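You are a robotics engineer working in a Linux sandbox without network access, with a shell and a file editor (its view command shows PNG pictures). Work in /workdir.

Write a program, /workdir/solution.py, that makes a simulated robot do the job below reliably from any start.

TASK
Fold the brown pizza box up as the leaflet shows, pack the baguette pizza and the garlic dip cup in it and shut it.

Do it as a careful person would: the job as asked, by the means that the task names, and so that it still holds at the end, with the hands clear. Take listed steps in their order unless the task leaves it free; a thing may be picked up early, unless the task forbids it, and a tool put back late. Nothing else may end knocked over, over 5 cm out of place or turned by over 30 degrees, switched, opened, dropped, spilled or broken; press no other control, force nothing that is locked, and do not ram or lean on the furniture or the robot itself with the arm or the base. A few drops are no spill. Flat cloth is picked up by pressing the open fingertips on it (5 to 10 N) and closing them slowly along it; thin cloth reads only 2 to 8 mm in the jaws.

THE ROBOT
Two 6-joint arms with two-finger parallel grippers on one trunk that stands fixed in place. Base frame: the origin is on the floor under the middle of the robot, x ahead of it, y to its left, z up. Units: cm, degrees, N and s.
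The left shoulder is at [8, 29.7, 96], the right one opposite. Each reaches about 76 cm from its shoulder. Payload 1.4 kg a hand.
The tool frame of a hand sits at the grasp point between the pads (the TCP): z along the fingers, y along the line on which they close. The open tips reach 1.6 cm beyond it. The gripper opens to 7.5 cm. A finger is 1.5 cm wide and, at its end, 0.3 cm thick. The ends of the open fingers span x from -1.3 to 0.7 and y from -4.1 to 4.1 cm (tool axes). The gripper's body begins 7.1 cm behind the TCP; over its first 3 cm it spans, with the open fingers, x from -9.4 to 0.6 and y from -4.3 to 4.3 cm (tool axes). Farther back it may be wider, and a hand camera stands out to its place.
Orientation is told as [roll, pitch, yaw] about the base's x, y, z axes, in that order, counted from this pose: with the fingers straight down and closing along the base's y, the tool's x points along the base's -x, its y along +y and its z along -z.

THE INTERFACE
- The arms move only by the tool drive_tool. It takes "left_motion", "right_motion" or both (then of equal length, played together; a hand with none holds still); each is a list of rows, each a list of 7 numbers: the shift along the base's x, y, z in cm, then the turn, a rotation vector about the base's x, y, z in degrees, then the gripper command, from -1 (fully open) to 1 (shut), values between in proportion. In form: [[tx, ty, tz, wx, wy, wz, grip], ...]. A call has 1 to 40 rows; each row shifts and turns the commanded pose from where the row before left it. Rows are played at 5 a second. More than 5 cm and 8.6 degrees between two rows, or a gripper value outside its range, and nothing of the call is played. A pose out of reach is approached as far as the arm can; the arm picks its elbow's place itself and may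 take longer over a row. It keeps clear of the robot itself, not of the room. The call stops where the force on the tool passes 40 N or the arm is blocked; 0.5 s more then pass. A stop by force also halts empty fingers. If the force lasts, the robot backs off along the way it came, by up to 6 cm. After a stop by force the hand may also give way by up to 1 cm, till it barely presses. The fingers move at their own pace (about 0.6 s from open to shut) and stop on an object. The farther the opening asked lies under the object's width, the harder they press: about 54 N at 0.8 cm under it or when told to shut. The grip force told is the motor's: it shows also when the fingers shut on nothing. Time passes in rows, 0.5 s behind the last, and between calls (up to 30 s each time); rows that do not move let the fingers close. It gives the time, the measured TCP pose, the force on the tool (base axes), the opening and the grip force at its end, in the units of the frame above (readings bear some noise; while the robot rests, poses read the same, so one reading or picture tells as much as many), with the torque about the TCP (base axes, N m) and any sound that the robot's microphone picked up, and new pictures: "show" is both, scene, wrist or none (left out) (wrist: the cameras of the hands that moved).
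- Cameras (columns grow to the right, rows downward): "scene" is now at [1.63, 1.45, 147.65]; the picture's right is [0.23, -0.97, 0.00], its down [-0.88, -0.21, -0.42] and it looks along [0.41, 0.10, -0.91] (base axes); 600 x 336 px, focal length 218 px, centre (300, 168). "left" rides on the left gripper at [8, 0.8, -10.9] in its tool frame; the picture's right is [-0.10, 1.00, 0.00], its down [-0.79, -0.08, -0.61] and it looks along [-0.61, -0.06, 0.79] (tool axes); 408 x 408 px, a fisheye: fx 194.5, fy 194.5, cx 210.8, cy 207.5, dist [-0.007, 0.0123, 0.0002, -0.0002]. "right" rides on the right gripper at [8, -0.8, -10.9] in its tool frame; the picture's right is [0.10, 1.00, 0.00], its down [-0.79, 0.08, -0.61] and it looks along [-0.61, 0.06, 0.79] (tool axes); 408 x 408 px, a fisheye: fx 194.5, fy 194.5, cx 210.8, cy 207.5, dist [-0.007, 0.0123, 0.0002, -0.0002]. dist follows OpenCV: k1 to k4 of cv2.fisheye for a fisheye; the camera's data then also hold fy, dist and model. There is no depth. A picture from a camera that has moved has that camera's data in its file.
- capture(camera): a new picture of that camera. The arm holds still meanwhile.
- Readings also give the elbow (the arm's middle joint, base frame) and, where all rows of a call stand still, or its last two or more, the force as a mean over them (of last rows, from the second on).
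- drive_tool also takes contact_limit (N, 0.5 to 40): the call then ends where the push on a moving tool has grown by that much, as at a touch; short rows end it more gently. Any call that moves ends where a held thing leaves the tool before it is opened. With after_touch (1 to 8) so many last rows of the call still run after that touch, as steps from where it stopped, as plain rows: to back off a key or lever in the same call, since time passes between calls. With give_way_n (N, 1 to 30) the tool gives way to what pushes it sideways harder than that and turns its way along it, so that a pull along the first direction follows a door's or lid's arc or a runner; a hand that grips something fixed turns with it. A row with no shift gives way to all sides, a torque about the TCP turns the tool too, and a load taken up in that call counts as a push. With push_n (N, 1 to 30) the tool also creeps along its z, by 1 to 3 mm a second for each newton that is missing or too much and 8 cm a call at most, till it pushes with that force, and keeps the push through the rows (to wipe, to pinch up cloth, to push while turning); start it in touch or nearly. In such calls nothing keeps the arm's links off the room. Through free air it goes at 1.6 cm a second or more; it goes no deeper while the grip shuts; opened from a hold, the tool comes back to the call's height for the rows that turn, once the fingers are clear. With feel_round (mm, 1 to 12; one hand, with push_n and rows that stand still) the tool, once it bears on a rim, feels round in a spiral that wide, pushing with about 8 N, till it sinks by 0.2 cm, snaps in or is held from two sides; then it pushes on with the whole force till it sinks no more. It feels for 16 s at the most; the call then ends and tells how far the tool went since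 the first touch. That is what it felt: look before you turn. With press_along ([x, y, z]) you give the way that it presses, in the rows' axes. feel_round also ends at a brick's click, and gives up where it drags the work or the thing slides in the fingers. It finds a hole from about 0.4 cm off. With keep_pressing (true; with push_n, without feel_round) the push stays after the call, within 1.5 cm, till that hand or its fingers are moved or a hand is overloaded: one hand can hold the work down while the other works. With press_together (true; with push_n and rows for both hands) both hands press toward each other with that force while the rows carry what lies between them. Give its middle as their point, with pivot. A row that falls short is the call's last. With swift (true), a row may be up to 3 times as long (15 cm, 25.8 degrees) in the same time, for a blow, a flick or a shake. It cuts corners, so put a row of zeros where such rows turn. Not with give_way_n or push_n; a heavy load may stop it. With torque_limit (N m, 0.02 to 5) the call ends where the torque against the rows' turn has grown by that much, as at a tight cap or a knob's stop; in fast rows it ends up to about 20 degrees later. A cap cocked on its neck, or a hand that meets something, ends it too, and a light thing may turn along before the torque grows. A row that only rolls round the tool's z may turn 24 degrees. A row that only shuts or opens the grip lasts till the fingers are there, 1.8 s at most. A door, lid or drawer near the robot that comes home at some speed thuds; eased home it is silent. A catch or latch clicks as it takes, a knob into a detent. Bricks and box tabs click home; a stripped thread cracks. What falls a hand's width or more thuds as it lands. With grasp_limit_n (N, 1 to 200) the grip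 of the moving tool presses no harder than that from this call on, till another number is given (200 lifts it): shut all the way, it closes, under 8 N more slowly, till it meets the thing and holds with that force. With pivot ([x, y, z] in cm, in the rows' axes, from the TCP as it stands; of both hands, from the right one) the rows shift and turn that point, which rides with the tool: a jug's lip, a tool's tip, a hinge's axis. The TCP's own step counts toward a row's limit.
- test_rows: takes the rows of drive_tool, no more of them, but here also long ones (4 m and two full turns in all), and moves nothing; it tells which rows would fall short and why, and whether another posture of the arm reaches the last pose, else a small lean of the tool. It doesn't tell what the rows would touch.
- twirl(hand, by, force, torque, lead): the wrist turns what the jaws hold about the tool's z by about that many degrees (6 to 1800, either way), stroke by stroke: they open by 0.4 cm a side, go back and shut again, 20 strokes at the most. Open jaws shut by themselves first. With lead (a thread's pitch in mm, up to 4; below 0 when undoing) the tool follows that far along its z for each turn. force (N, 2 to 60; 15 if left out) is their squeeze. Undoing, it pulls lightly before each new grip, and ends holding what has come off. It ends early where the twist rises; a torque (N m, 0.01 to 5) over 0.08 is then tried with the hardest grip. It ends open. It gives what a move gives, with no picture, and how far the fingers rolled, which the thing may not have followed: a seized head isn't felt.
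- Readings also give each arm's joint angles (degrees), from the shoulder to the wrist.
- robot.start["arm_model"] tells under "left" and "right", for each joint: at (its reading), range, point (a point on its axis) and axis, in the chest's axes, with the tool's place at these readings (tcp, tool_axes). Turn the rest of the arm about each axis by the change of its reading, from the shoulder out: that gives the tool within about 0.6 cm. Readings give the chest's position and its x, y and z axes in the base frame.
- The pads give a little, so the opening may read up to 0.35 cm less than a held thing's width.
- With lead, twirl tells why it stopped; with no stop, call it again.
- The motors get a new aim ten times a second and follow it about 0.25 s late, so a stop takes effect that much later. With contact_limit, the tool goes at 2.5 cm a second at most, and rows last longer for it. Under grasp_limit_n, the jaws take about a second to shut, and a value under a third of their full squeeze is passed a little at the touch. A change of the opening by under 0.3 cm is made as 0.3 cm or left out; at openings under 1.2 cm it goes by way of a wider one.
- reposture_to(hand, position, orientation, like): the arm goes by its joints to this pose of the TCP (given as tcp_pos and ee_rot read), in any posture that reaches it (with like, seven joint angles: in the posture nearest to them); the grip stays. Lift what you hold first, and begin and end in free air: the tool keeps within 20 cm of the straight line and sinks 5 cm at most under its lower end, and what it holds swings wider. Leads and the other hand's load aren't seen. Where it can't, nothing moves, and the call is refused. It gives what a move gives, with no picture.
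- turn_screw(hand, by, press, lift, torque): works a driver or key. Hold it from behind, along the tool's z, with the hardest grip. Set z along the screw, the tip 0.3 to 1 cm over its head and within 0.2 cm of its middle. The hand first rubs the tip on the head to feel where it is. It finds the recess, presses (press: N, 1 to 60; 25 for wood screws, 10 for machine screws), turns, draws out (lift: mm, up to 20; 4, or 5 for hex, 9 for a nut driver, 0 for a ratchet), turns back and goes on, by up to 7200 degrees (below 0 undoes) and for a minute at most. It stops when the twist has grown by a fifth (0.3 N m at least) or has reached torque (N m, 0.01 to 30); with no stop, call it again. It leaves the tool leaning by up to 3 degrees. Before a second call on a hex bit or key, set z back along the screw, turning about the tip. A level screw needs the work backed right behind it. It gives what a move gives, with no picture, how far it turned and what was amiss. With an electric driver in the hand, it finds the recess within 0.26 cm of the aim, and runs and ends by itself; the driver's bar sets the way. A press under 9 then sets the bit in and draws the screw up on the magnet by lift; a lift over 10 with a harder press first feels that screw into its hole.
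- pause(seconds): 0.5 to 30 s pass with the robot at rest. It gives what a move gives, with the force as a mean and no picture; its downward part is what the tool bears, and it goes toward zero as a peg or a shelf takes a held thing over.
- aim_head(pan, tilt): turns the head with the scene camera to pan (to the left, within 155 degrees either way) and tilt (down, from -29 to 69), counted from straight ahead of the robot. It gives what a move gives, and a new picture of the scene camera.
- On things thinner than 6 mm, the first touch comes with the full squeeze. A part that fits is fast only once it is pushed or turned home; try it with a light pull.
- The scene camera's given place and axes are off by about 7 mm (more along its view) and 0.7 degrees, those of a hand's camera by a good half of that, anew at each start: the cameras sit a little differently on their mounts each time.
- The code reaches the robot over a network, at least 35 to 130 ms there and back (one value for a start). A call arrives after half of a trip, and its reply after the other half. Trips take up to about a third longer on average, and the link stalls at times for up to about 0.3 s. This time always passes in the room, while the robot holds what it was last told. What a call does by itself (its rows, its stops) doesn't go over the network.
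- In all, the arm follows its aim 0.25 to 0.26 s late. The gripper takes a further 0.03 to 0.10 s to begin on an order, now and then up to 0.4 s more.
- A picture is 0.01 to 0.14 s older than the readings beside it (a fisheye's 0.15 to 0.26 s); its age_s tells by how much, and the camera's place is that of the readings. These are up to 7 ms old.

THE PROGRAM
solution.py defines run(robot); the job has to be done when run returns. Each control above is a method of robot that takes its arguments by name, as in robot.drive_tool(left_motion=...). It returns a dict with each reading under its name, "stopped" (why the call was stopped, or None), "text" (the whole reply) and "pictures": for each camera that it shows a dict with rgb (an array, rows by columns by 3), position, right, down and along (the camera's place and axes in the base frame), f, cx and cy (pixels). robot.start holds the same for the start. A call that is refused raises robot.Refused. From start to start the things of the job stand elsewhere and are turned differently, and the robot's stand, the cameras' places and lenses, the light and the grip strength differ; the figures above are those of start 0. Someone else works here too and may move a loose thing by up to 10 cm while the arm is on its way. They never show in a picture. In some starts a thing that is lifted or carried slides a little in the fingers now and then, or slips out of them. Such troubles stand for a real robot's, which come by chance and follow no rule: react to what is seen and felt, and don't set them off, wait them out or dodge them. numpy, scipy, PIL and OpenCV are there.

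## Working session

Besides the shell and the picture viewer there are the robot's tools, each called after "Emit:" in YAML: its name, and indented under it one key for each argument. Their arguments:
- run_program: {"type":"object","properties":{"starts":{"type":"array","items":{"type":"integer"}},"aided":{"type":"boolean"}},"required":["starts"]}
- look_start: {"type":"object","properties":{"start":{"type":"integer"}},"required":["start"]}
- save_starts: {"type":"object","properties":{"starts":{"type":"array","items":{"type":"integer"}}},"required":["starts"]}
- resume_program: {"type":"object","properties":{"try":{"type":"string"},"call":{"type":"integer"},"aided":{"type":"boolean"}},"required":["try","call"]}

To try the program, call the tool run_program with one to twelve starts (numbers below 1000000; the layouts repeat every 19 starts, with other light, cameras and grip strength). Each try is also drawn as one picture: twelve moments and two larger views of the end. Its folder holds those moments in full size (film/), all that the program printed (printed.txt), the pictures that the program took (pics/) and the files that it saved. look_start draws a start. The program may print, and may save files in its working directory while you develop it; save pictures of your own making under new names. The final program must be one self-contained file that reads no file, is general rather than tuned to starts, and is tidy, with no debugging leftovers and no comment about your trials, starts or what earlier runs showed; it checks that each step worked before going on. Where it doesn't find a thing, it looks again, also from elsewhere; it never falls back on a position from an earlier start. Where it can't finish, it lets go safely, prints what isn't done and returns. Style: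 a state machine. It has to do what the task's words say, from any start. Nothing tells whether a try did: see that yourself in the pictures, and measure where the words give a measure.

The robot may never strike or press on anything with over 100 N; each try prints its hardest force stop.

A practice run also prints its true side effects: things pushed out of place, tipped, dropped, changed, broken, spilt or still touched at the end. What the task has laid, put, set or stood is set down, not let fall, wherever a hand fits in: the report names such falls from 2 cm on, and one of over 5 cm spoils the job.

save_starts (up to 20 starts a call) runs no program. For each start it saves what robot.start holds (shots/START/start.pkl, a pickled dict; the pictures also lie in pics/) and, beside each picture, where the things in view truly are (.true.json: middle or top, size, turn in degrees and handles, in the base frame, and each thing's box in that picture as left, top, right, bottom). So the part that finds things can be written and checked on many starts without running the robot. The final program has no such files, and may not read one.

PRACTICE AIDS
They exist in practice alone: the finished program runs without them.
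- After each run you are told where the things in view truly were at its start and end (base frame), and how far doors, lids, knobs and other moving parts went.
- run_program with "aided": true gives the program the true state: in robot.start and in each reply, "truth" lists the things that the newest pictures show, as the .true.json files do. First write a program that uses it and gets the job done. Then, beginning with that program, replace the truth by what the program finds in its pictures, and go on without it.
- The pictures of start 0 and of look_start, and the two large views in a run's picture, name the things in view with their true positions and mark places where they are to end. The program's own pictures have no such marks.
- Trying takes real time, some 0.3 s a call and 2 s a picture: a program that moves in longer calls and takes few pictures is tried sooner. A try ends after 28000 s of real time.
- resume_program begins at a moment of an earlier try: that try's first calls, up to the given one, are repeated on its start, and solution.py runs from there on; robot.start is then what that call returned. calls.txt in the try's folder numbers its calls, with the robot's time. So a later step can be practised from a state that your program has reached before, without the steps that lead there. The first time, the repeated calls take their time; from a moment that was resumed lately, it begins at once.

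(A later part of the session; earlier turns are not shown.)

```bash
cd /workdir; cat src/a_head.py src/b_arm.py src/c_box.py
```

```text
"""Folds the pizza box, packs the baguette and the dip cup, and shuts the lid.

Lengths are in cm, angles in degrees, forces in N. A pose is a 4x4 matrix.
The box's frame: u across the box, v from the front wall to the lid, z up from the table.
"""
from collections import Counter, namedtuple
from contextlib import suppress
from functools import cached_property

import cv2
import numpy as np
from scipy.ndimage import map_coordinates
from scipy.optimize import least_squares
from scipy.spatial.distance import cdist
from scipy.spatial.transform import Rotation

HANDS = ('left', 'right')
X, Y, Z = np.eye(3)


def turn(axis, degrees):
    axis = np.asarray(axis, float)
    x, y, z = axis / np.linalg.norm(axis)
    K = np.array([[0, -z, y], [z, 0, -x], [-y, x, 0]])
    return np.eye(3) + sin(degrees) * K + (1 - cos(degrees)) * K @ K


def sin(degrees):
    return np.sin(np.radians(degrees))


def cos(degrees):
    return np.cos(np.radians(degrees))


def atan(y, x):
    return np.degrees(np.arctan2(y, x))


def unit(v):
    return v / (np.linalg.norm(v, axis=-1, keepdims=True) + 1e-12)


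def cross(a, b):
    return np.array([a[1] * b[2] - a[2] * b[1], a[2] * b[0] - a[0] * b[2], a[0] * b[1] - a[1] * b[0]])


def frame(R, p):
    T = np.eye(4)
    T[:3, :3], T[:3, 3] = R, p
    return T


def inverse(T):
    return frame(T[:3, :3].T, -T[:3, :3].T @ T[:3, 3])


def place(T, points):
    return np.asarray(points, float) @ T[:3, :3].T + T[:3, 3]


def nudge(x):
    """The small move of a rotation vector x[:3] and a shift x[3:]."""
    return frame(Rotation.from_rotvec(x[:3], degrees=True).as_matrix(), x[3:6])


def step_between(A, B):
    """Shift and rotation vector, in the outer axes, that lead from pose A to pose B."""
    return np.r_[B[:3, 3] - A[:3, 3], Rotation.from_matrix(B[:3, :3] @ A[:3, :3].T).as_rotvec(degrees=True)]


# ---------------------------------------------------------------- the arms

SHOULDER = {'left': np.array([6., 30., 96.]), 'right': np.array([6., -30., 96.])}
UPPER, FORE, FORE_BEND, WRIST, HAND_LEN, HAND_OFF = 26.4, 25.22, 13.76, 7.4, 16.62, 4.41
JOINT_STIFFNESS = np.radians([80., 80, 80, 10, 10, 10])  # N m per degree
TIP, OPEN = 1.6, 7.5
FINGERS_DOWN = np.diag([-1., 1, -1])
CAMERA_AT = np.array([8., 0, -10.9])
SHUT_FINGERS = np.array([(x, s * (.3 + .28 * up), -up) for up in np.arange(0, 4.5, .25)
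                         for x in np.linspace(.6, -.6 - .9 * up, 4) for s in (-1, 1)])  # their hull, from the tip
Links = namedtuple('Links', 'tool axes points')


def joints_of(hand, T):
    """The six joint angles for a tool pose; out of reach, the arm is stretched."""
    R = T[:3, :3]
    W = T[:3, 3] - R @ [HAND_OFF, 0, HAND_LEN] - SHOULDER[hand]
    q1 = atan(W[1], W[0])
    out, side = np.array([cos(q1), sin(q1), 0]), np.array([-sin(q1), cos(q1), 0])
    across = R[:, 2] @ side
    d = unit(R[:, 2] - across * side)
    k = cross(d, side)
    J = W - WRIST * d - 2 * out
    span = np.hypot(J @ out, J[2])
    bend = np.degrees(np.arccos(np.clip((span ** 2 - UPPER ** 2 - FORE ** 2) / (2 * UPPER * FORE), -1, 1)))
    q2 = atan(J @ out, J[2]) - atan(FORE * sin(bend), UPPER + FORE * cos(bend))
    q3 = bend + FORE_BEND
    q4 = 180 - atan(d @ out, -d[2]) - q2 - q3
    q5 = np.degrees(np.arcsin(np.clip(across, -1, 1)))
    q6 = atan(R[:, 1] @ k, -R[:, 0] @ k)
    return np.array([q1, q2, q3, q4, q5, q6])


def leeway(q):
    """The least margin to a joint's limit or to the stretched elbow."""
    return min(q[2] - FORE_BEND - 8, 175 - q[2], 88 - abs(q[3]), 88 - abs(q[4]), 118 - abs(q[5]))


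def links_of(hand, q):
    """The tool pose and the joints' axes at these joint angles."""
    out, side = np.array([cos(q[0]), sin(q[0]), 0]), np.array([-sin(q[0]), cos(q[0]), 0])
    fore, pitch = q[1] + q[2] - FORE_BEND, 180 - q[1] - q[2] - q[3]
    S = SHOULDER[hand] + 2 * out
    E = S + UPPER * (sin(q[1]) * out + cos(q[1]) * Z)
    J = E + FORE * (sin(fore) * out + cos(fore) * Z)
    d = sin(pitch) * out - cos(pitch) * Z
    W, k = J + WRIST * d, cross(d, side)
    z = cos(q[4]) * d + sin(q[4]) * side
    x = -cos(q[5]) * k + sin(q[5]) * cross(k, z)
    tool = frame(np.array([x, cross(z, x), z]).T, W + HAND_OFF * x + HAND_LEN * z)
    return Links(tool, np.array([Z, side, side, side, k, z]), np.array([SHOULDER[hand], S, E, J, W, W]))


def torques(links, force, at):
    return (np.cross(at - links.points, force) * links.axes).sum(1) / 100


def weight_torques(links):
    _, S, E, J, W, _ = links.points
    total = np.zeros(6)
    for weight, at, carried_by in ((10, place(links.tool, [-3.5, 0, -12]), 6), (4, W, 4),
                                   (10, (E + 2 * J) / 3, 3), (15, (S + 2 * E) / 3, 2)):
        total[:carried_by] += torques(links, -weight * Z, at)[:carried_by]
    return total


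class Arm:
    """Relates where the tool is read to where it truly is.

    The errors are six joint offsets, the mount's tilt (2) and shift (3), the give of the elbow and of the
    wrist under load, the turn (3) and shift (3) of the camera, and six offsets that hold only near one posture.
    """
    USUAL = np.r_[np.zeros(11), .2, .45, np.zeros(12)]
    SPREAD = np.r_[1, 1.5, 1.5, 3, 2, 2, 1, 1, 1, .7, .5, .15, .25, .35, .35, .35, .25, .25, .45, .15, .15, .2, .4, .4, .4]
    CAMERA, PASSING = slice(13, 19), slice(19, 25)

    def __init__(self, hand):
        self.hand = hand
        self.errors = self.USUAL.copy()

    def _mount(self, errors):
        S = SHOULDER[self.hand]
        return frame(np.eye(3), S) @ nudge(np.r_[errors[6:8], 0, errors[8:11]]) @ frame(np.eye(3), -S)

    @staticmethod
    def _give(errors):
        return np.array([0, 0, errors[11], errors[12], errors[12], errors[12]])

    def true_pose(self, read, load=0., errors=None):
        errors = self.errors if errors is None else errors
        q = joints_of(self.hand, read)
        links = links_of(self.hand, q)
        bent = links_of(self.hand, q + errors[:6] + errors[self.PASSING] + self._give(errors) * (weight_torques(links) + load)).tool
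        return self._mount(errors) @ bent @ inverse(links.tool) @ read

    def command(self, T, force=None, at=None):
        """Joint angles to ask for so that the tool is truly at T and exerts `force` at the point `at`."""
        back = inverse(self._mount(self.errors))
        q = joints_of(self.hand, back @ T)
        links, give = links_of(self.hand, q), self._give(self.errors)
        q = q - self.errors[:6] - self.errors[self.PASSING] - give * weight_torques(links)
        if force is not None:
            q = q + torques(links, force, place(back, at)) * (1 / JOINT_STIFFNESS + give)
        return q


def hand_balls(width):
    """Spheres (x, y, z, radius) in the tool's frame that cover the gripper and its camera."""
    balls = [(x, y, -7.8, 1.3) for x in (-8.2, -5.7, -3.1, -.5) for y in (-3.2, -1.1, 1.1, 3.2)]
    balls += [(-4.4, 0, z, 3.2) for z in (-10.5, -13, -15.5)]
    balls += [(x, 0, -12, .9) for x in (0, 1.5, 3, 4.5, 6)] + [(8.6, 0, -11.8, 2.2)]
    finger = ((-.7, 1.1, -5.8, 1.4), (-3, 1.1, -5.8, 1.4), (-5.3, 1.1, -5.8, 1.4), (-7.8, 1.1, -6.2, 1.5),
              (-.4, .8, -3.4, 1), (-2.2, .8, -3.4, 1), (-4, .7, -3.6, .9), (-.2, .5, -1.6, .7),
              (-1.4, .5, -1.6, .7), (-2.5, .5, -1.9, .6), (0, .3, -.2, .5), (-1.2, .3, -.2, .5), (0, .15, 1.1, .4))
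    balls += [(x, s * (width / 2 + y), z, r) for s in (-1, 1) for x, y, z, r in finger]
    return np.array(balls)


def arm_balls(hand, q, width):
    """Spheres over the hand and wrist, and spheres over the upper arm and forearm."""
    links = links_of(hand, q)
    _, S, E, J, W, _ = links.points
    side, k = links.axes[1], links.axes[4]
    balls = hand_balls(width)
    wrist = [[*(J + 1.5 * side), 4], [*(J - 1.5 * side), 4], [*(W + 3.5 * k), 3.8], [*(W + 8 * k), 4.2], [*W, 3.6]]
    knee = E + 6 * (sin(q[1] + q[2] - 90) * cross(side, Z) + cos(q[1] + q[2] - 90) * Z)
    t = np.linspace(0, 1, 6)[:, None]
    return (np.vstack([np.c_[place(links.tool, balls[:, :3]), balls[:, 3]], wrist]),
            np.vstack([np.c_[S + t * (E - S), 4.5 + 1.5 * t], np.c_[knee + t * (J - knee), 5.2 - 1.4 * t]]))


def body_gap(hand, q, width):
    """How far the hand is from the zone that the robot keeps free round its platform, mast and upper arm."""
    balls, arm = arm_balls(hand, q, width)
    platform = np.hypot(np.maximum(balls[:, 0] - 16.5, 0), np.maximum(balls[:, 2] - 89, 0))
    mast = np.hypot(balls[:, 0], balls[:, 1]) - 13
    return min((np.minimum(platform, mast) - balls[:, 3]).min(), gap(balls[:-5], arm[:6])) - .9


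def gap(A, B):
    return (cdist(A[:, :3], B[:, :3]) - A[:, None, 3] - B[None, :, 3]).min(initial=99.)


Goal = namedtuple('Goal', 'pose width force at', defaults=[None] * 4)


class Body:
    """Drives the two arms to true poses and keeps the newest readings."""

    def __init__(self, robot):
        self.robot, self.reading = robot, robot.start
        self.arms = {hand: Arm(hand) for hand in HANDS}
        self.aim = {hand: self.read_pose(hand) for hand in HANDS}
        self.opening = {hand: min(self.width(hand), OPEN) for hand in HANDS}
        self.clicks = 0

    def read_pose(self, hand):
        R = Rotation.from_euler('xyz', self.reading[hand + '_ee_rot'], degrees=True).as_matrix()
        return frame(R @ FINGERS_DOWN, self.reading[hand + '_tcp_pos'])

    def load(self, hand):
        return (joints_of(hand, self.read_pose(hand)) - joints_of(hand, self.aim[hand])) * JOINT_STIFFNESS

    def pose(self, hand):
        return self.arms[hand].true_pose(self.read_pose(hand), self.load(hand))

    def joints(self, hand):
        return joints_of(hand, self.pose(hand))

    def balls(self, hand):
        return np.vstack(arm_balls(hand, self.joints(hand), self.width(hand)))

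    def width(self, hand):
        return self.reading[hand + '_gripper_width']

    def squeeze(self, hand):
        return self.reading[hand + '_grasp_force']

    def force(self, hand):
        return np.array(self.reading[hand + '_force'])

    def _row(self, hand, step):
        return [*map(float, step), float(np.clip(1 - 2 * self.opening[hand] / OPEN, -1, 1))]

    def _rows(self, hand, goals, speed, spin):
        rows = []
        for goal in goals:
            target = self.aim[hand]
            if goal.pose is not None:
                target = links_of(hand, self.arms[hand].command(goal.pose, goal.force, goal.at)).tool
            step = step_between(self.aim[hand], target)
            n = int(max(np.linalg.norm(step[:3]) / speed, np.linalg.norm(step[3:]) / spin)) + 1
            self.aim[hand] = target
            if goal.width is not None:
                self.opening[hand] = goal.width
            rows += [self._row(hand, step / n)] * n
        return rows

    def play(self, rows, wait=0, **options):
        """Plays rows for one or both hands; tells whether all were played."""
        n = max(map(len, rows.values())) + wait
        rows = {hand: r + [self._row(hand, np.zeros(6))] * (n - len(r)) for hand, r in rows.items()}
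        for first in range(0, n, 40):
            motions = {hand + '_motion': r[first:first + 40] for hand, r in rows.items()}
            self.reading = self.robot.drive_tool(**motions, **options)
            self._listen()
            short = [h for h in rows if self.reading['stopped'] or h + ' hand out of reach' in self.reading['text']]
            for hand in short:
                self.aim[hand] = self.read_pose(hand)
            if short:
                return False
        return True

    def strayed(self, hand):
        """In free air: tells whether the tool rests off its aim, and then counts on from where it is."""
        off = step_between(self.aim[hand], self.read_pose(hand))
        if np.linalg.norm(off[:3]) < .7 and np.linalg.norm(off[3:]) < 2.2:
            return False
        self.aim[hand] = self.read_pose(hand)
        return True

    def move(self, hand, *goals, speed=2., spin=7., **options):
        return self.play({hand: self._rows(hand, goals, speed, spin)}, **options)

    def pause(self, seconds):
        self.reading = self.robot.pause(seconds=seconds)
        self._listen()

    def _listen(self):
        self.clicks += sum(line.count('click') for line in self.reading['text'].split('\n') if line.startswith('heard'))

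    def aim_head(self, pan, tilt):
        self.reading = self.robot.aim_head(pan=pan, tilt=tilt)

# ---------------------------------------------------------------- the box and the bench

CARD = .3
NOTHING = np.zeros((0, 4))
Panel = namedtuple('Panel', 'parent crease axis outline')


def _mirrored(points):
    return [(-u, v) for u, v in points[::-1]]


def _whole(half):
    return half + _mirrored(half)


def _cut_pattern():
    """Each panel with its parent, a point on its crease, the axis of its fold and its outline in the flat blank."""
    panels = {
        'base': Panel(None, None, None, _whole([(9.05, -9.55), (9.05, 9.55)])),
        'front': Panel('base', (0, -9.55), (-1, 0), _whole([(9.05, -13.87), (9.05, -9.55)])),
        'top': Panel('front', (0, -13.87), (-1, 0), _whole([(8.7, -14.55), (8.7, -13.87)])),
        'inner': Panel('top', (0, -14.55), (-1, 0), _whole(
            [(3.3, -18.53), (3.6, -18.83), (6.4, -18.83), (6.7, -18.53), (8.4, -18.53), (8.7, -14.55)])),
        'back': Panel('base', (0, 9.55), (1, 0), _whole([(9.05, 9.55), (9.05, 13.87)])),
        'lid': Panel('back', (0, 13.87), (1, 0), _whole([(8.58, 13.87), (8.58, 32.)])),
        'flap': Panel('lid', (0, 32.), (1, 0), _whole([(7.95, 32.), (6.85, 35.35)]))}
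    for s, tag in ((1, '+'), (-1, '-')):
        put = list if s > 0 else _mirrored
        panels['side' + tag] = Panel('base', (9.05 * s, 0), (0, -s), put(
            [(9.05, -9.22), (13.35, -9.22), (13.35, 9.22), (9.05, 9.22)]))
        panels['fear' + tag] = Panel('side' + tag, (0, -9.22), (-1, 0), put(
            [(9.33, -14.67), (12.1, -14.67), (13.08, -12.7), (13.08, -9.22), (9.33, -9.22)]))
        panels['bear' + tag] = Panel('side' + tag, (0, 9.22), (1, 0), put(
            [(9.33, 9.22), (13.08, 9.22), (13.08, 12.2), (12.1, 14.09), (9.33, 14.09)]))
        panels['wing' + tag] = Panel('lid', (8.58 * s, 0), (0, -s), put(
            [(8.58, 14.4), (9.8, 15.05), (10.8, 16.2), (11.93, 18.25), (11.93, 29.85), (8.58, 31.2)]))
    return panels


PANELS = _cut_pattern()
HINGES = [name for name in PANELS if name != 'base']
EARS = ('fear+', 'fear-', 'bear+', 'bear-')
FRONT = ('front', 'top', 'inner', 'fear+', 'fear-')
LID = ('back', 'lid', 'flap', 'wing+', 'wing-')


def panel_frames(angles):
    """For each panel the move from the flat blank to its folded place, in the box's frame."""
    frames = {'base': np.eye(4)}
    for name in HINGES:
        panel = PANELS[name]
        R, at = turn([*panel.axis, 0], angles[name]), np.array([*panel.crease, CARD / 2])
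        frames[name] = frames[panel.parent] @ frame(R, at - R @ at)
    return frames


def _along_rim(outline, pitch, margin):
    """Points along a panel's outline, each with the outward direction."""
    rim = np.array(outline, float)
    for a, b in zip(rim, np.roll(rim, -1, 0)):
        length, along = np.linalg.norm(b - a), unit(b - a)
        outward = np.array([along[1], -along[0]])
        outward *= -1 if cv2.pointPolygonTest(np.float32(rim), tuple((a + b) / 2 + .05 * outward), False) > 0 else 1
        for t in np.arange(margin, length - margin, pitch):
            yield a + t * along, outward


def _scatter(outline, pitch=1.2):
    """Points over a panel's mid-plane and along its rim."""
    points = [point for point, _ in _along_rim(outline, pitch, 0)]
    (u0, v0), (u1, v1) = np.min(outline, 0), np.max(outline, 0)
    points += [(u, v) for u in np.arange(u0, u1, pitch) for v in np.arange(v0, v1, pitch)
               if cv2.pointPolygonTest(np.float32(outline), (u, v), True) > .4]
    return np.c_[points, np.full(len(points), CARD / 2)]


def _panel_map():
    """The flat blank drawn at 20 cells a cm; each cell holds its panel's number."""
    cells = np.full((1600, 1600), -1, np.int32)
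    for k, panel in enumerate(PANELS.values()):
        cv2.fillPoly(cells, [np.int32(np.round(np.array(panel.outline) * 20 + 800))], k)
    return cells


SCATTER = {name: _scatter(panel.outline) for name, panel in PANELS.items()}
PANEL_MAP = _panel_map()


def panel_at(points):
    cells = np.clip(np.round(points[..., :2] * 20 + 800), 0, 1599).astype(int)
    return PANEL_MAP[cells[..., 1], cells[..., 0]]


class Scene:
    """What is known of the bench and the things on it."""

    def __init__(self):
        self.table = 74.
        self.box = None
        self.angles = dict.fromkeys(HINGES, 0.)
        self.front_edge = self.right_edge = None
        self.clutter = NOTHING
        self.food, self.packed = {}, set()

    def loose(self):
        return [name for name in sorted(self.food) if name not in self.packed]

    def opened(self):
        """How far the back wall and the lid are bent together; shut, it is 180."""
        return self.angles['back'] + self.angles['lid']

    def box_points(self, without=()):
        frames = panel_frames(self.angles)
        return np.vstack([place(frames[name], SCATTER[name]) for name in PANELS if name not in without])

    def box_balls(self, without=()):
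        """Spheres over the parts of the box that stand off the table."""
        points = self.box_points(without)
        points = points[points[:, 2] > .7]
        return np.c_[place(self.box, points), np.full(len(points), CARD / 2)]

    def lid_balls(self, *openings):
        """Spheres over the lid as it stands when opened by each of these angles."""
        points = np.vstack([place(frames[name], SCATTER[name][::2]) for opened in openings for name in LID[1:]
                            for frames in [panel_frames({**self.angles, 'back': min(opened, 90), 'lid': max(opened - 90, 0)})]])
        return np.c_[place(self.box, points), np.full(len(points), .3)]

    def food_balls(self, without=()):
        return np.vstack([NOTHING] + [np.c_[place(pose, FOOD[name].balls[:, :3]), FOOD[name].balls[:, 3]]
                                      for name, pose in self.food.items() if name not in without])

    def obstacles(self, without=()):
        return np.vstack([self.box_balls(without), self.food_balls(without), self.clutter])


Food = namedtuple('Food', 'length width height grip coloured balls')
FOOD = {'baguette': Food(15., 5.2, 2.6, 4.3, (1.9, 2.6), np.array([(x, y, 1.3, 1.5) for x in np.linspace(-6, 6, 9) for y in (-1.2, 1.2)])),
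        'cup': Food(5.4, 5.4, 2.9, 4.8, (2.8, 2.9), np.array([(1.4 * cos(a), 1.4 * sin(a), 1.8, 1.5) for a in range(0, 360, 60)]))}
```

```bash
cd /workdir; cat src/d_sight.py src/e_bench.py
```

```text
# ---------------------------------------------------------------- pictures

def blur(image, sigma):
    return cv2.GaussianBlur(image, (0, 0), sigma)


def sample(image, pixels, outside=0.):
    return map_coordinates(image, [pixels[..., 1], pixels[..., 0]], order=1, cval=outside)


class View:
    """A picture with its lens, and the maps in which card and edges are looked for."""

    def __init__(self, camera, picture):
        self.camera, self.lens = camera, picture
        axes = np.array([picture['right'], picture['down'], picture['along']]).T
        self.given = frame(Rotation.from_matrix(axes).as_matrix(), picture['position'])
        colour = np.log(blur(np.float32(picture['rgb']), .6) + 6)
        rows, columns = np.indices(colour.shape[:2])
        self.light = np.log(np.exp(colour).mean(-1))
        if camera == 'scene':
            grey, dark, self.inside = colour.reshape(-1, 3), np.median(self.light) - .6, rows >= 0
        else:
            grey = colour[335:395, 180:240].reshape(-1, 3)  # the gripper's housing
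            dark, self.inside = np.median(grey.mean(1)) + .35, np.hypot(columns - 204, rows - 204) < 212
        self.tint = colour - colour[..., 1:2] - np.median(grey - grey[:, 1:2], 0)
        self.card = np.clip((self.tint[..., 0] - self.tint[..., 2] - .06) / .34, 0, 1)
        self.clear = np.float32(self.inside & ((self.light > dark) | (self.card > .7)))
        self.busy = np.sqrt(blur(sum(g ** 2 for g in np.gradient(self.light)), 1.2))

    def project(self, camera, points):
        lens, seen = self.lens, place(inverse(camera), points)
        if 'dist' in lens:
            off = np.hypot(seen[..., 0], seen[..., 1]) + 1e-9
            angle = np.arctan2(off, seen[..., 2])
            scale = angle * np.polyval([*lens['dist'][::-1], 1], np.minimum(angle, 1.6) ** 2) / off
        else:
            scale = 1 / np.maximum(seen[..., 2], 1e-3)
        return seen[..., :2] * scale[..., None] * [lens['f'], lens.get('fy', lens['f'])] + [lens['cx'], lens['cy']]

    def fingertip(self, near):
        """The point of the dark finger that ends near this pixel, if it stands out."""
        corner = np.round(near).astype(int) - 18
        patch = cv2.resize(np.exp(self.light[corner[1]:corner[1] + 37, corner[0]:corner[0] + 37]), None, fx=4, fy=4)
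        dark, bright = np.percentile(patch[-20:], 5), np.percentile(patch[:50], 20)
        if bright < 1.7 * dark:
            return None
        parts = cv2.connectedComponents(np.uint8(patch < (dark + bright) / 2))[1]
        rows, columns = np.nonzero(parts == np.bincount(parts[-20:][parts[-20:] > 0]).argmax())
        if rows.min() < 4:
            return None
        return corner + (np.array([columns[rows < rows.min() + 8].mean(), rows.min()]) + .5) / 4 - .5


def behind(balls, eye, points, margin):
    """Tells which of the points the spheres hide from the eye."""
    rays, centres = points - eye, balls[:, :3] - eye
    depth = unit(rays) @ centres.T
    off = np.sqrt(np.maximum((centres ** 2).sum(1) - depth ** 2, 0))
    return ((depth > 3) & (depth < np.linalg.norm(rays, axis=1)[:, None] + 1) & (off < balls[:, 3] + margin)).any(1)


class Edges:
    """The edges of the folded box that an eye can see: against the background (`outer`), or raised rims over card."""
    _rim = [(k, *point, *outward) for k, panel in enumerate(PANELS.values())
            for point, outward in _along_rim(panel.outline, .5, .35)]
    PANEL = np.array(_rim)[:, 0].astype(int)
    POINT, OUTWARD = np.insert(np.array(_rim)[:, 1:3], 2, CARD / 2, 1), np.insert(np.array(_rim)[:, 3:], 2, 0, 1)
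    CUT = panel_at(POINT + .15 * OUTWARD) < 0

    def __init__(self, frames, eye):
        """All in the box's frame; `frames` holds the panels' frames in their order."""
        axes = frames[self.PANEL, :3, :3]
        middle, outward, face = self.placed(frames, self.PANEL, self.POINT), np.einsum('nij,nj->ni', axes, self.OUTWARD), axes[:, :, 2]
        ray = unit(middle - eye)
        aside = unit(np.cross(np.cross(face, outward), ray))
        aside *= np.where((aside * outward).sum(1) < 0, -1, 1)[:, None]
        hits = self._hits(frames, eye, middle + .1 * aside)
        hits[self.PANEL, np.arange(len(middle))] = np.inf
        seen = (1 - hits.min(0)) * np.linalg.norm(middle - eye, axis=1) < .35
        covered = [np.isfinite(self._hits(frames, eye, middle + step * aside)).any(0) for step in (.4, 1.)]
        outer, facing = ~covered[0] & ~covered[1], (ray * outward).sum(1) < 0
        keep = seen & (outer | covered[0] & self.CUT & (middle[:, 2] > .8) & (abs((ray * face).sum(1)) > .15))
        rise = np.sign((aside * face).sum(1)) * np.where(facing, np.where(outer, .08, 0), CARD / 2)
        self.panel, self.local, self.outer = self.PANEL[keep], (self.POINT + rise[:, None] * Z)[keep], outer[keep]
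        self.along, self.aside = np.cross(face, outward)[keep], aside[keep]
        self.points = self.placed(frames, self.panel, self.local)

    @staticmethod
    def placed(frames, panel, local):
        return np.einsum('nij,nj->ni', frames[panel, :3, :3], local) + frames[panel, :3, 3]

    @staticmethod
    def _hits(frames, eye, targets):
        """For each panel and target, the share of the way at which the ray meets that panel."""
        start = np.einsum('kji,kj->ki', frames[:, :3, :3], eye - frames[:, :3, 3])[:, None]
        rays = (targets - eye) @ frames[:, :3, :3]
        hits = np.full(rays.shape[:2], np.inf)
        for level in (.03, CARD - .03):
            share = (level - start[..., 2]) / (rays[..., 2] + 1e-9)
            met = (panel_at(start + share[..., None] * rays) == np.arange(len(frames))[:, None]) & (share > 0)
            hits = np.where(met, np.minimum(hits, share), hits)
        return hits


Shot = namedtuple('Shot', 'view read load width hiding')


class Sight:
    """A Kalman filter over the box's place, its folds and the errors of the arms and cameras, fed by pictures."""
    PLACE, FOLDS = slice(0, 4), slice(4, 18)
    OWN = {'left': slice(18, 43), 'right': slice(43, 68), 'scene': slice(68, 74)}
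    FINGERTIP = np.array([.68, .19, TIP])  # as the camera sees it; y counts from the pad

    def __init__(self, body, scene):
        self.body, self.scene = body, scene
        self.state = np.r_[44, 12, scene.table, 0, np.zeros(14), Arm.USUAL, Arm.USUAL, np.zeros(6)]
        self.doubt = np.diag(np.r_[30, 30, 2, 40, np.full(14, .3), Arm.SPREAD, Arm.SPREAD, .5, .5, .5, .5, .5, .9] ** 2)
        self.mounts = {hand: inverse(body.read_pose(hand)) @ View(hand, body.reading['pictures'][hand]).given for hand in HANDS}
        self.postures = {hand: body.joints(hand) for hand in HANDS}
        self.locked = set()
        self._publish()

    def _publish(self):
        for name in self.scene.packed & set(self.scene.food):
            self.scene.food[name] = self._box(self.state) @ inverse(self.scene.box) @ self.scene.food[name]
        self.scene.box, self.scene.table = self._box(self.state), self.state[2]
        self.scene.angles = dict(zip(HINGES, self.state[self.FOLDS]))
        for hand in HANDS:
            self.body.arms[hand].errors = self.state[self.OWN[hand]]

    @staticmethod
    def _box(state):
        return frame(turn(Z, state[3]), state[:3])

    def _frames(self, state):
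        return np.array([*panel_frames(dict(zip(HINGES, state[self.FOLDS]))).values()])

    def camera(self, shot, state=None):
        """Where the camera truly was."""
        name = shot.view.camera
        errors = (self.state if state is None else state)[self.OWN[name]]
        if name == 'scene':
            return shot.view.given @ nudge(errors)
        return self.body.arms[name].true_pose(shot.read, shot.load, errors) @ self.mounts[name] @ nudge(errors[Arm.CAMERA])

    def shoot(self, camera):
        body = self.body
        view = View(camera, body.robot.capture(camera=camera)['pictures'][camera])
        arms = np.vstack([body.balls(hand) + [0, 0, 0, .2 if hand == camera else 1] for hand in HANDS])
        if camera == 'scene':
            return Shot(view, None, None, None, arms)
        return Shot(view, view.given @ inverse(self.mounts[camera]), body.load(camera), body.width(camera), arms)

    # What the robot's own work changes

    def box_may_move(self, shift, spin, to=None):
        if to is not None:
            self.state[[0, 1, 3]] = *to[:2, 3], atan(to[1, 0], to[0, 0])
        self.doubt[[0, 1, 3], [0, 1, 3]] += np.square([shift, shift, spin])
        self._publish()

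    def expect(self, spread, **angles):
        """These folds should now stand at these angles, each give or take `spread`."""
        for name, angle in angles.items():
            k = self.FOLDS.start + HINGES.index(name)
            self.state[k], self.doubt[k], self.doubt[:, k] = angle, 0, 0
            self.doubt[k, k] = spread ** 2
        self._publish()

    def lock(self, **angles):
        """These folds are held at these angles for good."""
        self.locked |= set(angles)
        self.expect(.3, **angles)

    def may_bend(self, spread, **shares):
        """These folds may have moved together, each by its share of `spread`."""
        way = np.zeros(len(self.state))
        way[self.FOLDS] = [shares.get(name, 0) for name in HINGES]
        self.doubt += spread ** 2 * np.outer(way, way)

    def spread(self, *names):
        """The doubt that is left about the sum of these folds."""
        picked = [self.FOLDS.start + HINGES.index(name) for name in names]
        return np.sqrt(self.doubt[np.ix_(picked, picked)].sum())

    def telling(self, eye, name):
        """How well an eye at this place can read a fold's angle."""
        way = np.r_[np.zeros(4), np.array(HINGES) == name, np.zeros(len(self.state) - 18)]
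        eye, marks = place(inverse(self.scene.box), eye), []
        for off in np.array([-1, 0, .7]) * min(self.spread(name), 15):
            frames = self._frames(self.state + off * way)
            edges = Edges(frames, eye)
            moves = Edges.placed(self._frames(self.state + (off + 1) * way), edges.panel, edges.local) - edges.points
            shifts = (moves * edges.aside).sum(1) / np.linalg.norm(edges.points - eye, axis=1)
            face_on = abs((unit(edges.points - eye) * frames[edges.panel, :3, 2]).sum(1))
            marks.append(np.linalg.norm(shifts * np.where(edges.outer, 1, .4) * np.minimum(face_on / .25, 1)))
        return min(marks)

    # Fitting the box to a picture

    def _edges(self, shot, state):
        """The edges in view, with their pixels and their outward normals in the picture."""
        view, box = shot.view, self._box(state)
        camera = inverse(box) @ self.camera(shot, state)
        edges = Edges(self._frames(state), camera[:3, 3])
        pixels = view.project(camera, edges.points)
        along = unit(view.project(camera, edges.points + .1 * edges.along) - pixels)
        normals = along[:, ::-1] * [1, -1]
        normals *= np.sign(((view.project(camera, edges.points + .1 * edges.aside) - pixels) * normals).sum(1))[:, None]
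        hiding = np.vstack([shot.hiding, self.scene.food_balls()])
        keep = (sample(np.float32(view.inside), pixels) > .9) & ~behind(hiding, place(box, camera[:3, 3]), place(box, edges.points), .15)
        return edges.panel[keep], edges.local[keep], edges.outer[keep], pixels[keep], normals[keep]

    @staticmethod
    def _profile(view, outer, pixels, normals, steps):
        """How much of an edge there is at these steps along each normal, from 0 to about 1."""
        def at(image, shift):
            return sample(image, pixels[:, None] + normals[:, None] * (steps + shift)[:, None])
        step = .6 * (at(view.card, -1) - at(view.card, 1)) + .5 * (at(view.card, -3) - at(view.card, 3))
        ridge = np.tanh((at(view.busy, 0) - (at(view.busy, -5) + at(view.busy, 5)) / 2) / .06)
        return np.where(outer[:, None], step, ridge), np.minimum(at(view.clear, -3.5), at(view.clear, 3.5)) > .9

    def _agreement(self, shot, state, panels):
        panel, _, outer, pixels, normals = self._edges(shot, state)
        picked = np.isin(panel, panels)
        strength, clear = self._profile(shot.view, outer[picked], pixels[picked], normals[picked], np.arange(-1.5, 1.6, .75))
        return ((strength.max(1, initial=0) - .35) * clear.all(1)).sum()

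    def _scan(self, shot, state, doubt):
        """Tries the doubtful folds through their whole range; gives the state and the panels that were not made out."""
        unseen = []
        spreads, ways = np.linalg.eigh(doubt[self.FOLDS, self.FOLDS])
        doubtful = [(np.sqrt(s), w) for s, w in zip(spreads[::-1], ways.T[::-1]) if s > 3.5 ** 2]
        for spread, way in doubtful * (1 + (len(doubtful) > 1)):
            way = np.r_[np.zeros(4), way, np.zeros(len(state) - 18)]
            panels = np.flatnonzero(abs(self._frames(state + way) - self._frames(state)).max((1, 2)) > .03)
            done = (state - self.state) @ way
            steps = np.arange(-3 * spread, 3 * spread, 1.5 if len(panels) > 3 else 2.5)
            trials = [(step, state + (step - done) * way) for step in steps]
            trials = [(step, trial) for step, trial in trials if trial[self.FOLDS][abs(way[self.FOLDS]) > .3].min() > -25]
            scores = [self._agreement(shot, trial, panels) - (step / spread) ** 2 for step, trial in trials]
            unseen = [k for k in unseen if k not in panels]
            if max(scores) > 2.5:
                state = trials[np.argmax(scores)][1]
            else:
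                unseen += list(panels)
        return state, unseen

    def _tips(self, shot):
        """The fingertips in the tool's frame and in the picture."""
        if shot.view.camera == 'scene' or shot.width < OPEN - .2:
            return np.zeros((0, 3)), np.zeros((0, 2))
        mount = self.mounts[shot.view.camera]
        tips = [(self.FINGERTIP + Y * shot.width / 2) * [1, s, 1] for s in (-1, 1)]
        found = [(tip, shot.view.fingertip(shot.view.project(mount, tip))) for tip in tips]
        found = [pair for pair in found if pair[1] is not None]
        return np.reshape([tip for tip, _ in found], (-1, 3)), np.reshape([pixel for _, pixel in found], (-1, 2))

    def _refine(self, shot, state, doubt, skipped, rounds, widest):
        """Pulls the state to the nearest edges; gives it with its doubt and the count and share of edges that fit."""
        view, own = shot.view, self.OWN[shot.view.camera]
        tips, tip_pixels = self._tips(shot)
        free = np.r_[0:18, own.start:own.stop]
        for k in range(rounds):
            if k % 3 == 0:
                found = self._edges(shot, state)
                panel, local, outer, _, normals = (a[~np.isin(found[0], skipped)] for a in found)

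                def predict(x):
                    pixels = view.project(inverse(self._box(x)) @ self.camera(shot, x), Edges.placed(self._frames(x), panel, local))
                    seen = view.project(self.mounts[view.camera] @ nudge(x[own][Arm.CAMERA]), tips) if len(tips) else tip_pixels
                    return pixels, np.r_[(pixels * normals).sum(1), seen.ravel()]
                base = predict(state)[1]
                slopes = np.zeros((len(base), len(state)))
                slopes[:, free] = np.transpose([predict(state + step)[1] - base for step in .02 * np.eye(len(state))[free]]) / .02
                vague = 3 * np.sqrt(((slopes @ doubt) * slopes).sum(1))[:len(panel)]
            pixels, now = predict(state)
            reach = np.maximum(np.minimum(vague, widest) * .6 ** k, 2.5)
            steps = np.arange(-reach.max(initial=3) - 1, reach.max(initial=3) + 1.1, .25)
            strength, clear = self._profile(view, outer, pixels, normals, steps)
            strength *= clear & (abs(steps) < reach[:, None] + 1)
            best = steps[np.argmax(strength * np.exp(-.3 * (steps / reach[:, None]) ** 2), 1)]
            peak = np.where(abs(steps - best[:, None]) < 2, strength, 0)
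            top = peak.max(1, initial=0)
            share = np.maximum(peak - .75 * top[:, None], 0)
            misses = np.r_[share @ steps / (share.sum(1) + 1e-9), tip_pixels.ravel() - now[len(panel):]]
            trust = np.r_[(top > .35) * np.where(outer, 1 / 1.5 ** 2, 1 / 3 ** 2), np.full(tips.size // 3 * 2, 2.)]
            scale = np.r_[np.maximum(reach / 3, .8), np.full(tips.size // 3 * 2, max(8 * .6 ** k, 1.))]
            move = np.zeros(len(state))
            for _ in range(4):
                weights = trust / (1 + ((misses - slopes @ move) / scale) ** 2)
                after = np.linalg.inv(np.linalg.inv(doubt) + slopes.T @ (weights[:, None] * slopes))
                move = after @ (slopes.T @ (weights * misses) + np.linalg.solve(doubt, self.state - state))
            state = state + move
        fits = ((top > .35) & (abs(misses - slopes @ move)[:len(panel)] < 1.3))[outer]
        return state, (after + after.T) / 2, fits.sum(), fits.sum() / max(clear[outer][:, len(steps) // 2].sum(), 1)

    def _search(self, shot, span, spin):
        """The state with the box where its shape best matches the card in the picture."""
        view, state, camera = shot.view, self.state.copy(), self.camera(shot)
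        edges = Edges(self._frames(state), place(inverse(self._box(state)), camera[:3, 3]))
        around = (edges.points + 1.6 * edges.aside)[edges.outer][::3]
        points = np.vstack([(edges.points - 1.2 * edges.aside)[edges.outer][::3], self.scene.box_points()[::9], around])
        signs = np.r_[np.ones(len(points) - len(around)), -1.5 * np.ones(len(around))]
        image = blur((view.card - .5) * view.clear, 1)
        for reach, turns, pitch in ((span, spin, 1.5), (1.5, 4, .5)):
            shifts = np.mgrid[-reach:reach + .1:pitch, -reach:reach + .1:pitch, 0:1].reshape(3, -1).T + state[:3]
            yaws = state[3] + np.arange(-turns, turns + .1, 2.6 * pitch)
            scores = np.array([sample(image, view.project(camera, shifts[:, None] + points @ turn(Z, yaw).T)) @ signs for yaw in yaws])
            best = np.unravel_index(scores.argmax(), scores.shape)
            state[:4] = *shifts[best[1]], yaws[best[0]]
        return state

    def _fit(self, shot, state, doubt, widest):
        vague = np.sqrt(np.diag(doubt)[self.FOLDS]) > 3.5
        if vague.any():
            moved = abs(self._frames(state + np.r_[np.zeros(4), vague, np.zeros(len(state) - 18)]) - self._frames(state))
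            state = self._refine(shot, state, doubt, np.flatnonzero(moved.max((1, 2)) > 1e-6), 3, widest)[0]
        state, unseen = self._scan(shot, state, doubt)
        return self._refine(shot, state, doubt, unseen, 6, 7 if vague.any() else widest)

    def _forget_posture(self, shot):
        hand = shot.view.camera
        posture = joints_of(hand, shot.read)
        kept = np.exp(-np.linalg.norm(posture - self.postures[hand]) / 50 - .05)
        picked = np.arange(len(self.state))[self.OWN[hand]][Arm.PASSING]
        self.postures[hand] = posture
        self.state[picked] *= kept
        self.doubt[picked] *= kept
        self.doubt[:, picked] *= kept
        self.doubt[picked, picked] += (1 - kept ** 2) * Arm.SPREAD[Arm.PASSING] ** 2

    def find(self, shot):
        """Looks for the box all over the bench."""
        self.box_may_move(10, 15, self._box(self._search(shot, 27, 40)))
        return self.observe(shot)

    def observe(self, shot, span=12., spin=24.):
        """Updates the estimate from a picture; tells whether the box was made out in it."""
        if shot.view.camera in HANDS:
            self._forget_posture(shot)
        creeping = [abs(angle) > 5 and name not in self.locked for name, angle in self.scene.angles.items()]
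        self.doubt[self.FOLDS, self.FOLDS] += np.diag(creeping) * .5 ** 2
        state, doubt, count, share = self._fit(shot, self.state, self.doubt, 14)
        if share < .75 and span:
            loose = self.doubt.copy()
            loose[[0, 1, 3], [0, 1, 3]] += 16, 16, 50
            again = self._fit(shot, self._search(shot, span, spin), loose, 14)
            if again[3] > share + .1 and again[2] > count:
                state, doubt, count, share = again
        self.last = count, share
        if count < 20 or share < .55:
            return False
        self.state, self.doubt = state, doubt
        self._publish()
        return True


# ---------------------------------------------------------------- finding the food, the table's edges and the clutter

class TopView:
    """A picture redrawn on a level plane; rows run along the base's x and columns along its y."""

    def __init__(self, sight, shot, level, low, high, cell):
        self.low, self.cell, self.camera = np.array(low, float), cell, sight.camera(shot)
        x, y = np.mgrid[low[0]:high[0]:cell, low[1]:high[1]:cell]
        self.points = np.stack([x, y, np.full(x.shape, level)], -1)
        self.pixels = shot.view.project(self.camera, self.points)

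    def of(self, image):
        return np.float32(sample(np.float32(image), self.pixels))

    def spot(self, row, column):
        return self.low + self.cell * np.array([row, column])

    def hidden(self, balls, margin):
        near = self.points[::4, ::4]
        hidden = behind(balls, self.camera[:3, 3], near.reshape(-1, 3), margin).reshape(near.shape[:2])
        return np.kron(hidden, np.ones((4, 4), bool))[:self.points.shape[0], :self.points.shape[1]]


def food_colour(view, name):
    """How much each pixel looks like this food, from 0 to 1."""
    red, blue = view.tint[..., 0], view.tint[..., 2]
    if name == 'cup':
        return np.clip((np.minimum(red + .07, blue) - .04) / .07, 0, 1)
    return np.clip(np.maximum((red - .2) / .1, (-blue - .32) / .08), 0, 1)


def food_template(food, yaw, cell, slant):
    """Positive over the food's outline as seen at this slant, negative in a band round it; the positive part sums to 1."""
    n = int((food.length / 2 + 2) / cell)
    outside = np.inf
    for rise in np.linspace(*food.coloured, 3) - np.mean(food.coloured):
        x, y = np.mgrid[-n:n + 1, -n:n + 1] * cell - rise * slant[:, None, None]
        along, across = x * cos(yaw) + y * sin(yaw), y * cos(yaw) - x * sin(yaw)
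        outside = np.minimum(outside, np.hypot(np.maximum(abs(along) - (food.length - food.width) / 2, 0), across) - food.width / 2)
    template = np.clip(-(outside + .15) / .6, -1, 1) * np.clip((1.2 - outside) / .3, 0, 1)
    return np.float32(template / template[template > 0].sum())


def find_food(sight, shot, name, foot, near=None):
    """The pose of this food with its foot at that height, if the picture shows it; it is turned most like the pose `near`."""
    food, level = FOOD[name], foot + np.mean(FOOD[name].coloured)
    colour = food_colour(shot.view, name) * shot.view.clear
    low, high = ((15, -50), (85, 70)) if near is None else (near[:2, 3] - 22, near[:2, 3] + 22)
    yaw, slant = 0., np.zeros(2)
    for cell, turns in ((.4, np.arange(0, 180, 6.)), (.12, np.arange(-7.5, 8, 1.5))):
        top = TopView(sight, shot, level, low, high, cell)
        image, yaws = top.of(2 * colour - shot.view.clear), yaw + turns * (food.length > food.width)
        scores = np.array([cv2.filter2D(image, -1, food_template(food, yaw, cell, slant), borderType=cv2.BORDER_CONSTANT)
                           for yaw in np.unique(yaws)])
        k, *best = np.unravel_index(scores.argmax(), scores.shape)
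        yaw, spot = yaws[k], top.spot(*best)
        slant = (spot - top.camera[:2, 3]) / (top.camera[2, 3] - level)
        low, high = spot - food.length / 2 - 3, spot + food.length / 2 + 3
    filled = cv2.filter2D(top.of(colour), -1, np.maximum(food_template(food, yaw, cell, slant), 0))[tuple(best)]
    if near is not None:
        before = atan(near[1, 0], near[0, 0])
        yaw = before + ((yaw - before + 90) % 180 - 90) * (food.length > food.width)
    return frame(turn(Z, yaw), [*spot, foot]) if filled > .5 and scores.max() > .55 else None


def first_line(steps, usable, start, default):
    """Going down the rows from `start`, the first one along which a brightness step runs."""
    strength = np.array([np.percentile(row[ok], 40) if ok.sum() > 25 else 0 for row, ok in zip(abs(steps), usable)])
    for row in range(start, 2, -1):
        if strength[row] > max(.012, 5 * np.median(abs(steps[usable]))):
            return row - 3 + np.argmax(strength[row - 3:row + 1])
    return max(default, 0)


def fence(points, eye, standing):
    """Spots along the rectangle round these points whose near or right side fits them best."""
    R = min((turn(Z, yaw)[:2, :2] for yaw in range(-30, 31, 2)), key=lambda R: min((points @ R).mean(0) - (points @ R).min(0)))
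    points, eye = points @ R, eye @ R
    if standing:  # its upper parts only seem to lie far behind its foot
        depth = .65 * points[:, :1].min() + .35 * points[:, :1]
        points = eye + (points - eye) * (depth - eye[0]) / (points[:, :1] - eye[0])
    (x0, y0), (x1, y1) = points.min(0), points.max(0) + [10 * standing, 0]
    return np.array([point for point, _ in _along_rim([(x0, y0), (x1, y0), (x1, y1), (x0, y1)], 3, 0)]) @ R.T


def map_bench(sight, shot):
    """Finds the table's front and right edges, and puts spheres round the other things on it."""
    scene, view, cell = sight.scene, shot.view, .5
    top = TopView(sight, shot, scene.table, (14, -50), (88, 80), cell)
    x, y = top.points[..., 0], top.points[..., 1]
    on_box = cv2.dilate(np.uint8(panel_at(place(inverse(scene.box), top.points)) >= 0), np.ones((9, 9)))
    bare = (on_box == 0) & ~top.hidden(shot.hiding, 1) & (top.of(view.inside) > .9)
    for ball in scene.food_balls():
        bare &= np.hypot(x - ball[0] - .7, y - ball[1]) > ball[3] + 3.2
    light = blur(top.of(view.light), .8)
    rightmost = min([scene.box[1, 3] - 12] + [pose[1, 3] - 1 for pose in scene.food.values()])
    row, column = np.int32(([scene.box[0, 3] - 4, rightmost] - top.low) / cell)
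    right = first_line(np.gradient(light, axis=1).T, (bare & (x > x[row, 0]) & (x < 75)).T, column, column - 4)
    front = first_line(np.gradient(light, axis=0), bare & (y > y[0, right]) & (y < 60), row, row - 14)
    scene.front_edge, scene.right_edge = top.spot(front, right)

    bare &= (x > scene.front_edge + 5) & (y > scene.right_edge + 3)
    marks, printed = bare & (top.of(view.busy) > .05), bare & (top.of(view.card) > .6)
    count, things = cv2.connectedComponents(cv2.dilate(np.uint8(marks), np.ones((25, 25))))
    balls = [NOTHING]
    for k in range(1, count):
        if (marks & (things == k)).sum() * cell ** 2 > 20:
            # The leaflet has brown drawings, stands at the back and leans away.
            standing = (printed & (things == k)).sum() * cell ** 2 > 20 and np.percentile(x[marks & (things == k)], 10) > 48
            spots = fence(top.points[marks & (things == k)][:, :2], top.camera[:2, 3], standing)
            for height in np.arange(1, 28 if standing else 5, 3.):
                balls.append(np.c_[spots + [.45 * height * standing, 0], np.tile([scene.table + height, 2.5], (len(spots), 1))])
    scene.clutter = np.vstack(balls)
    scene.clutter = scene.clutter[scene.clutter[:, 0] < 80]
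```

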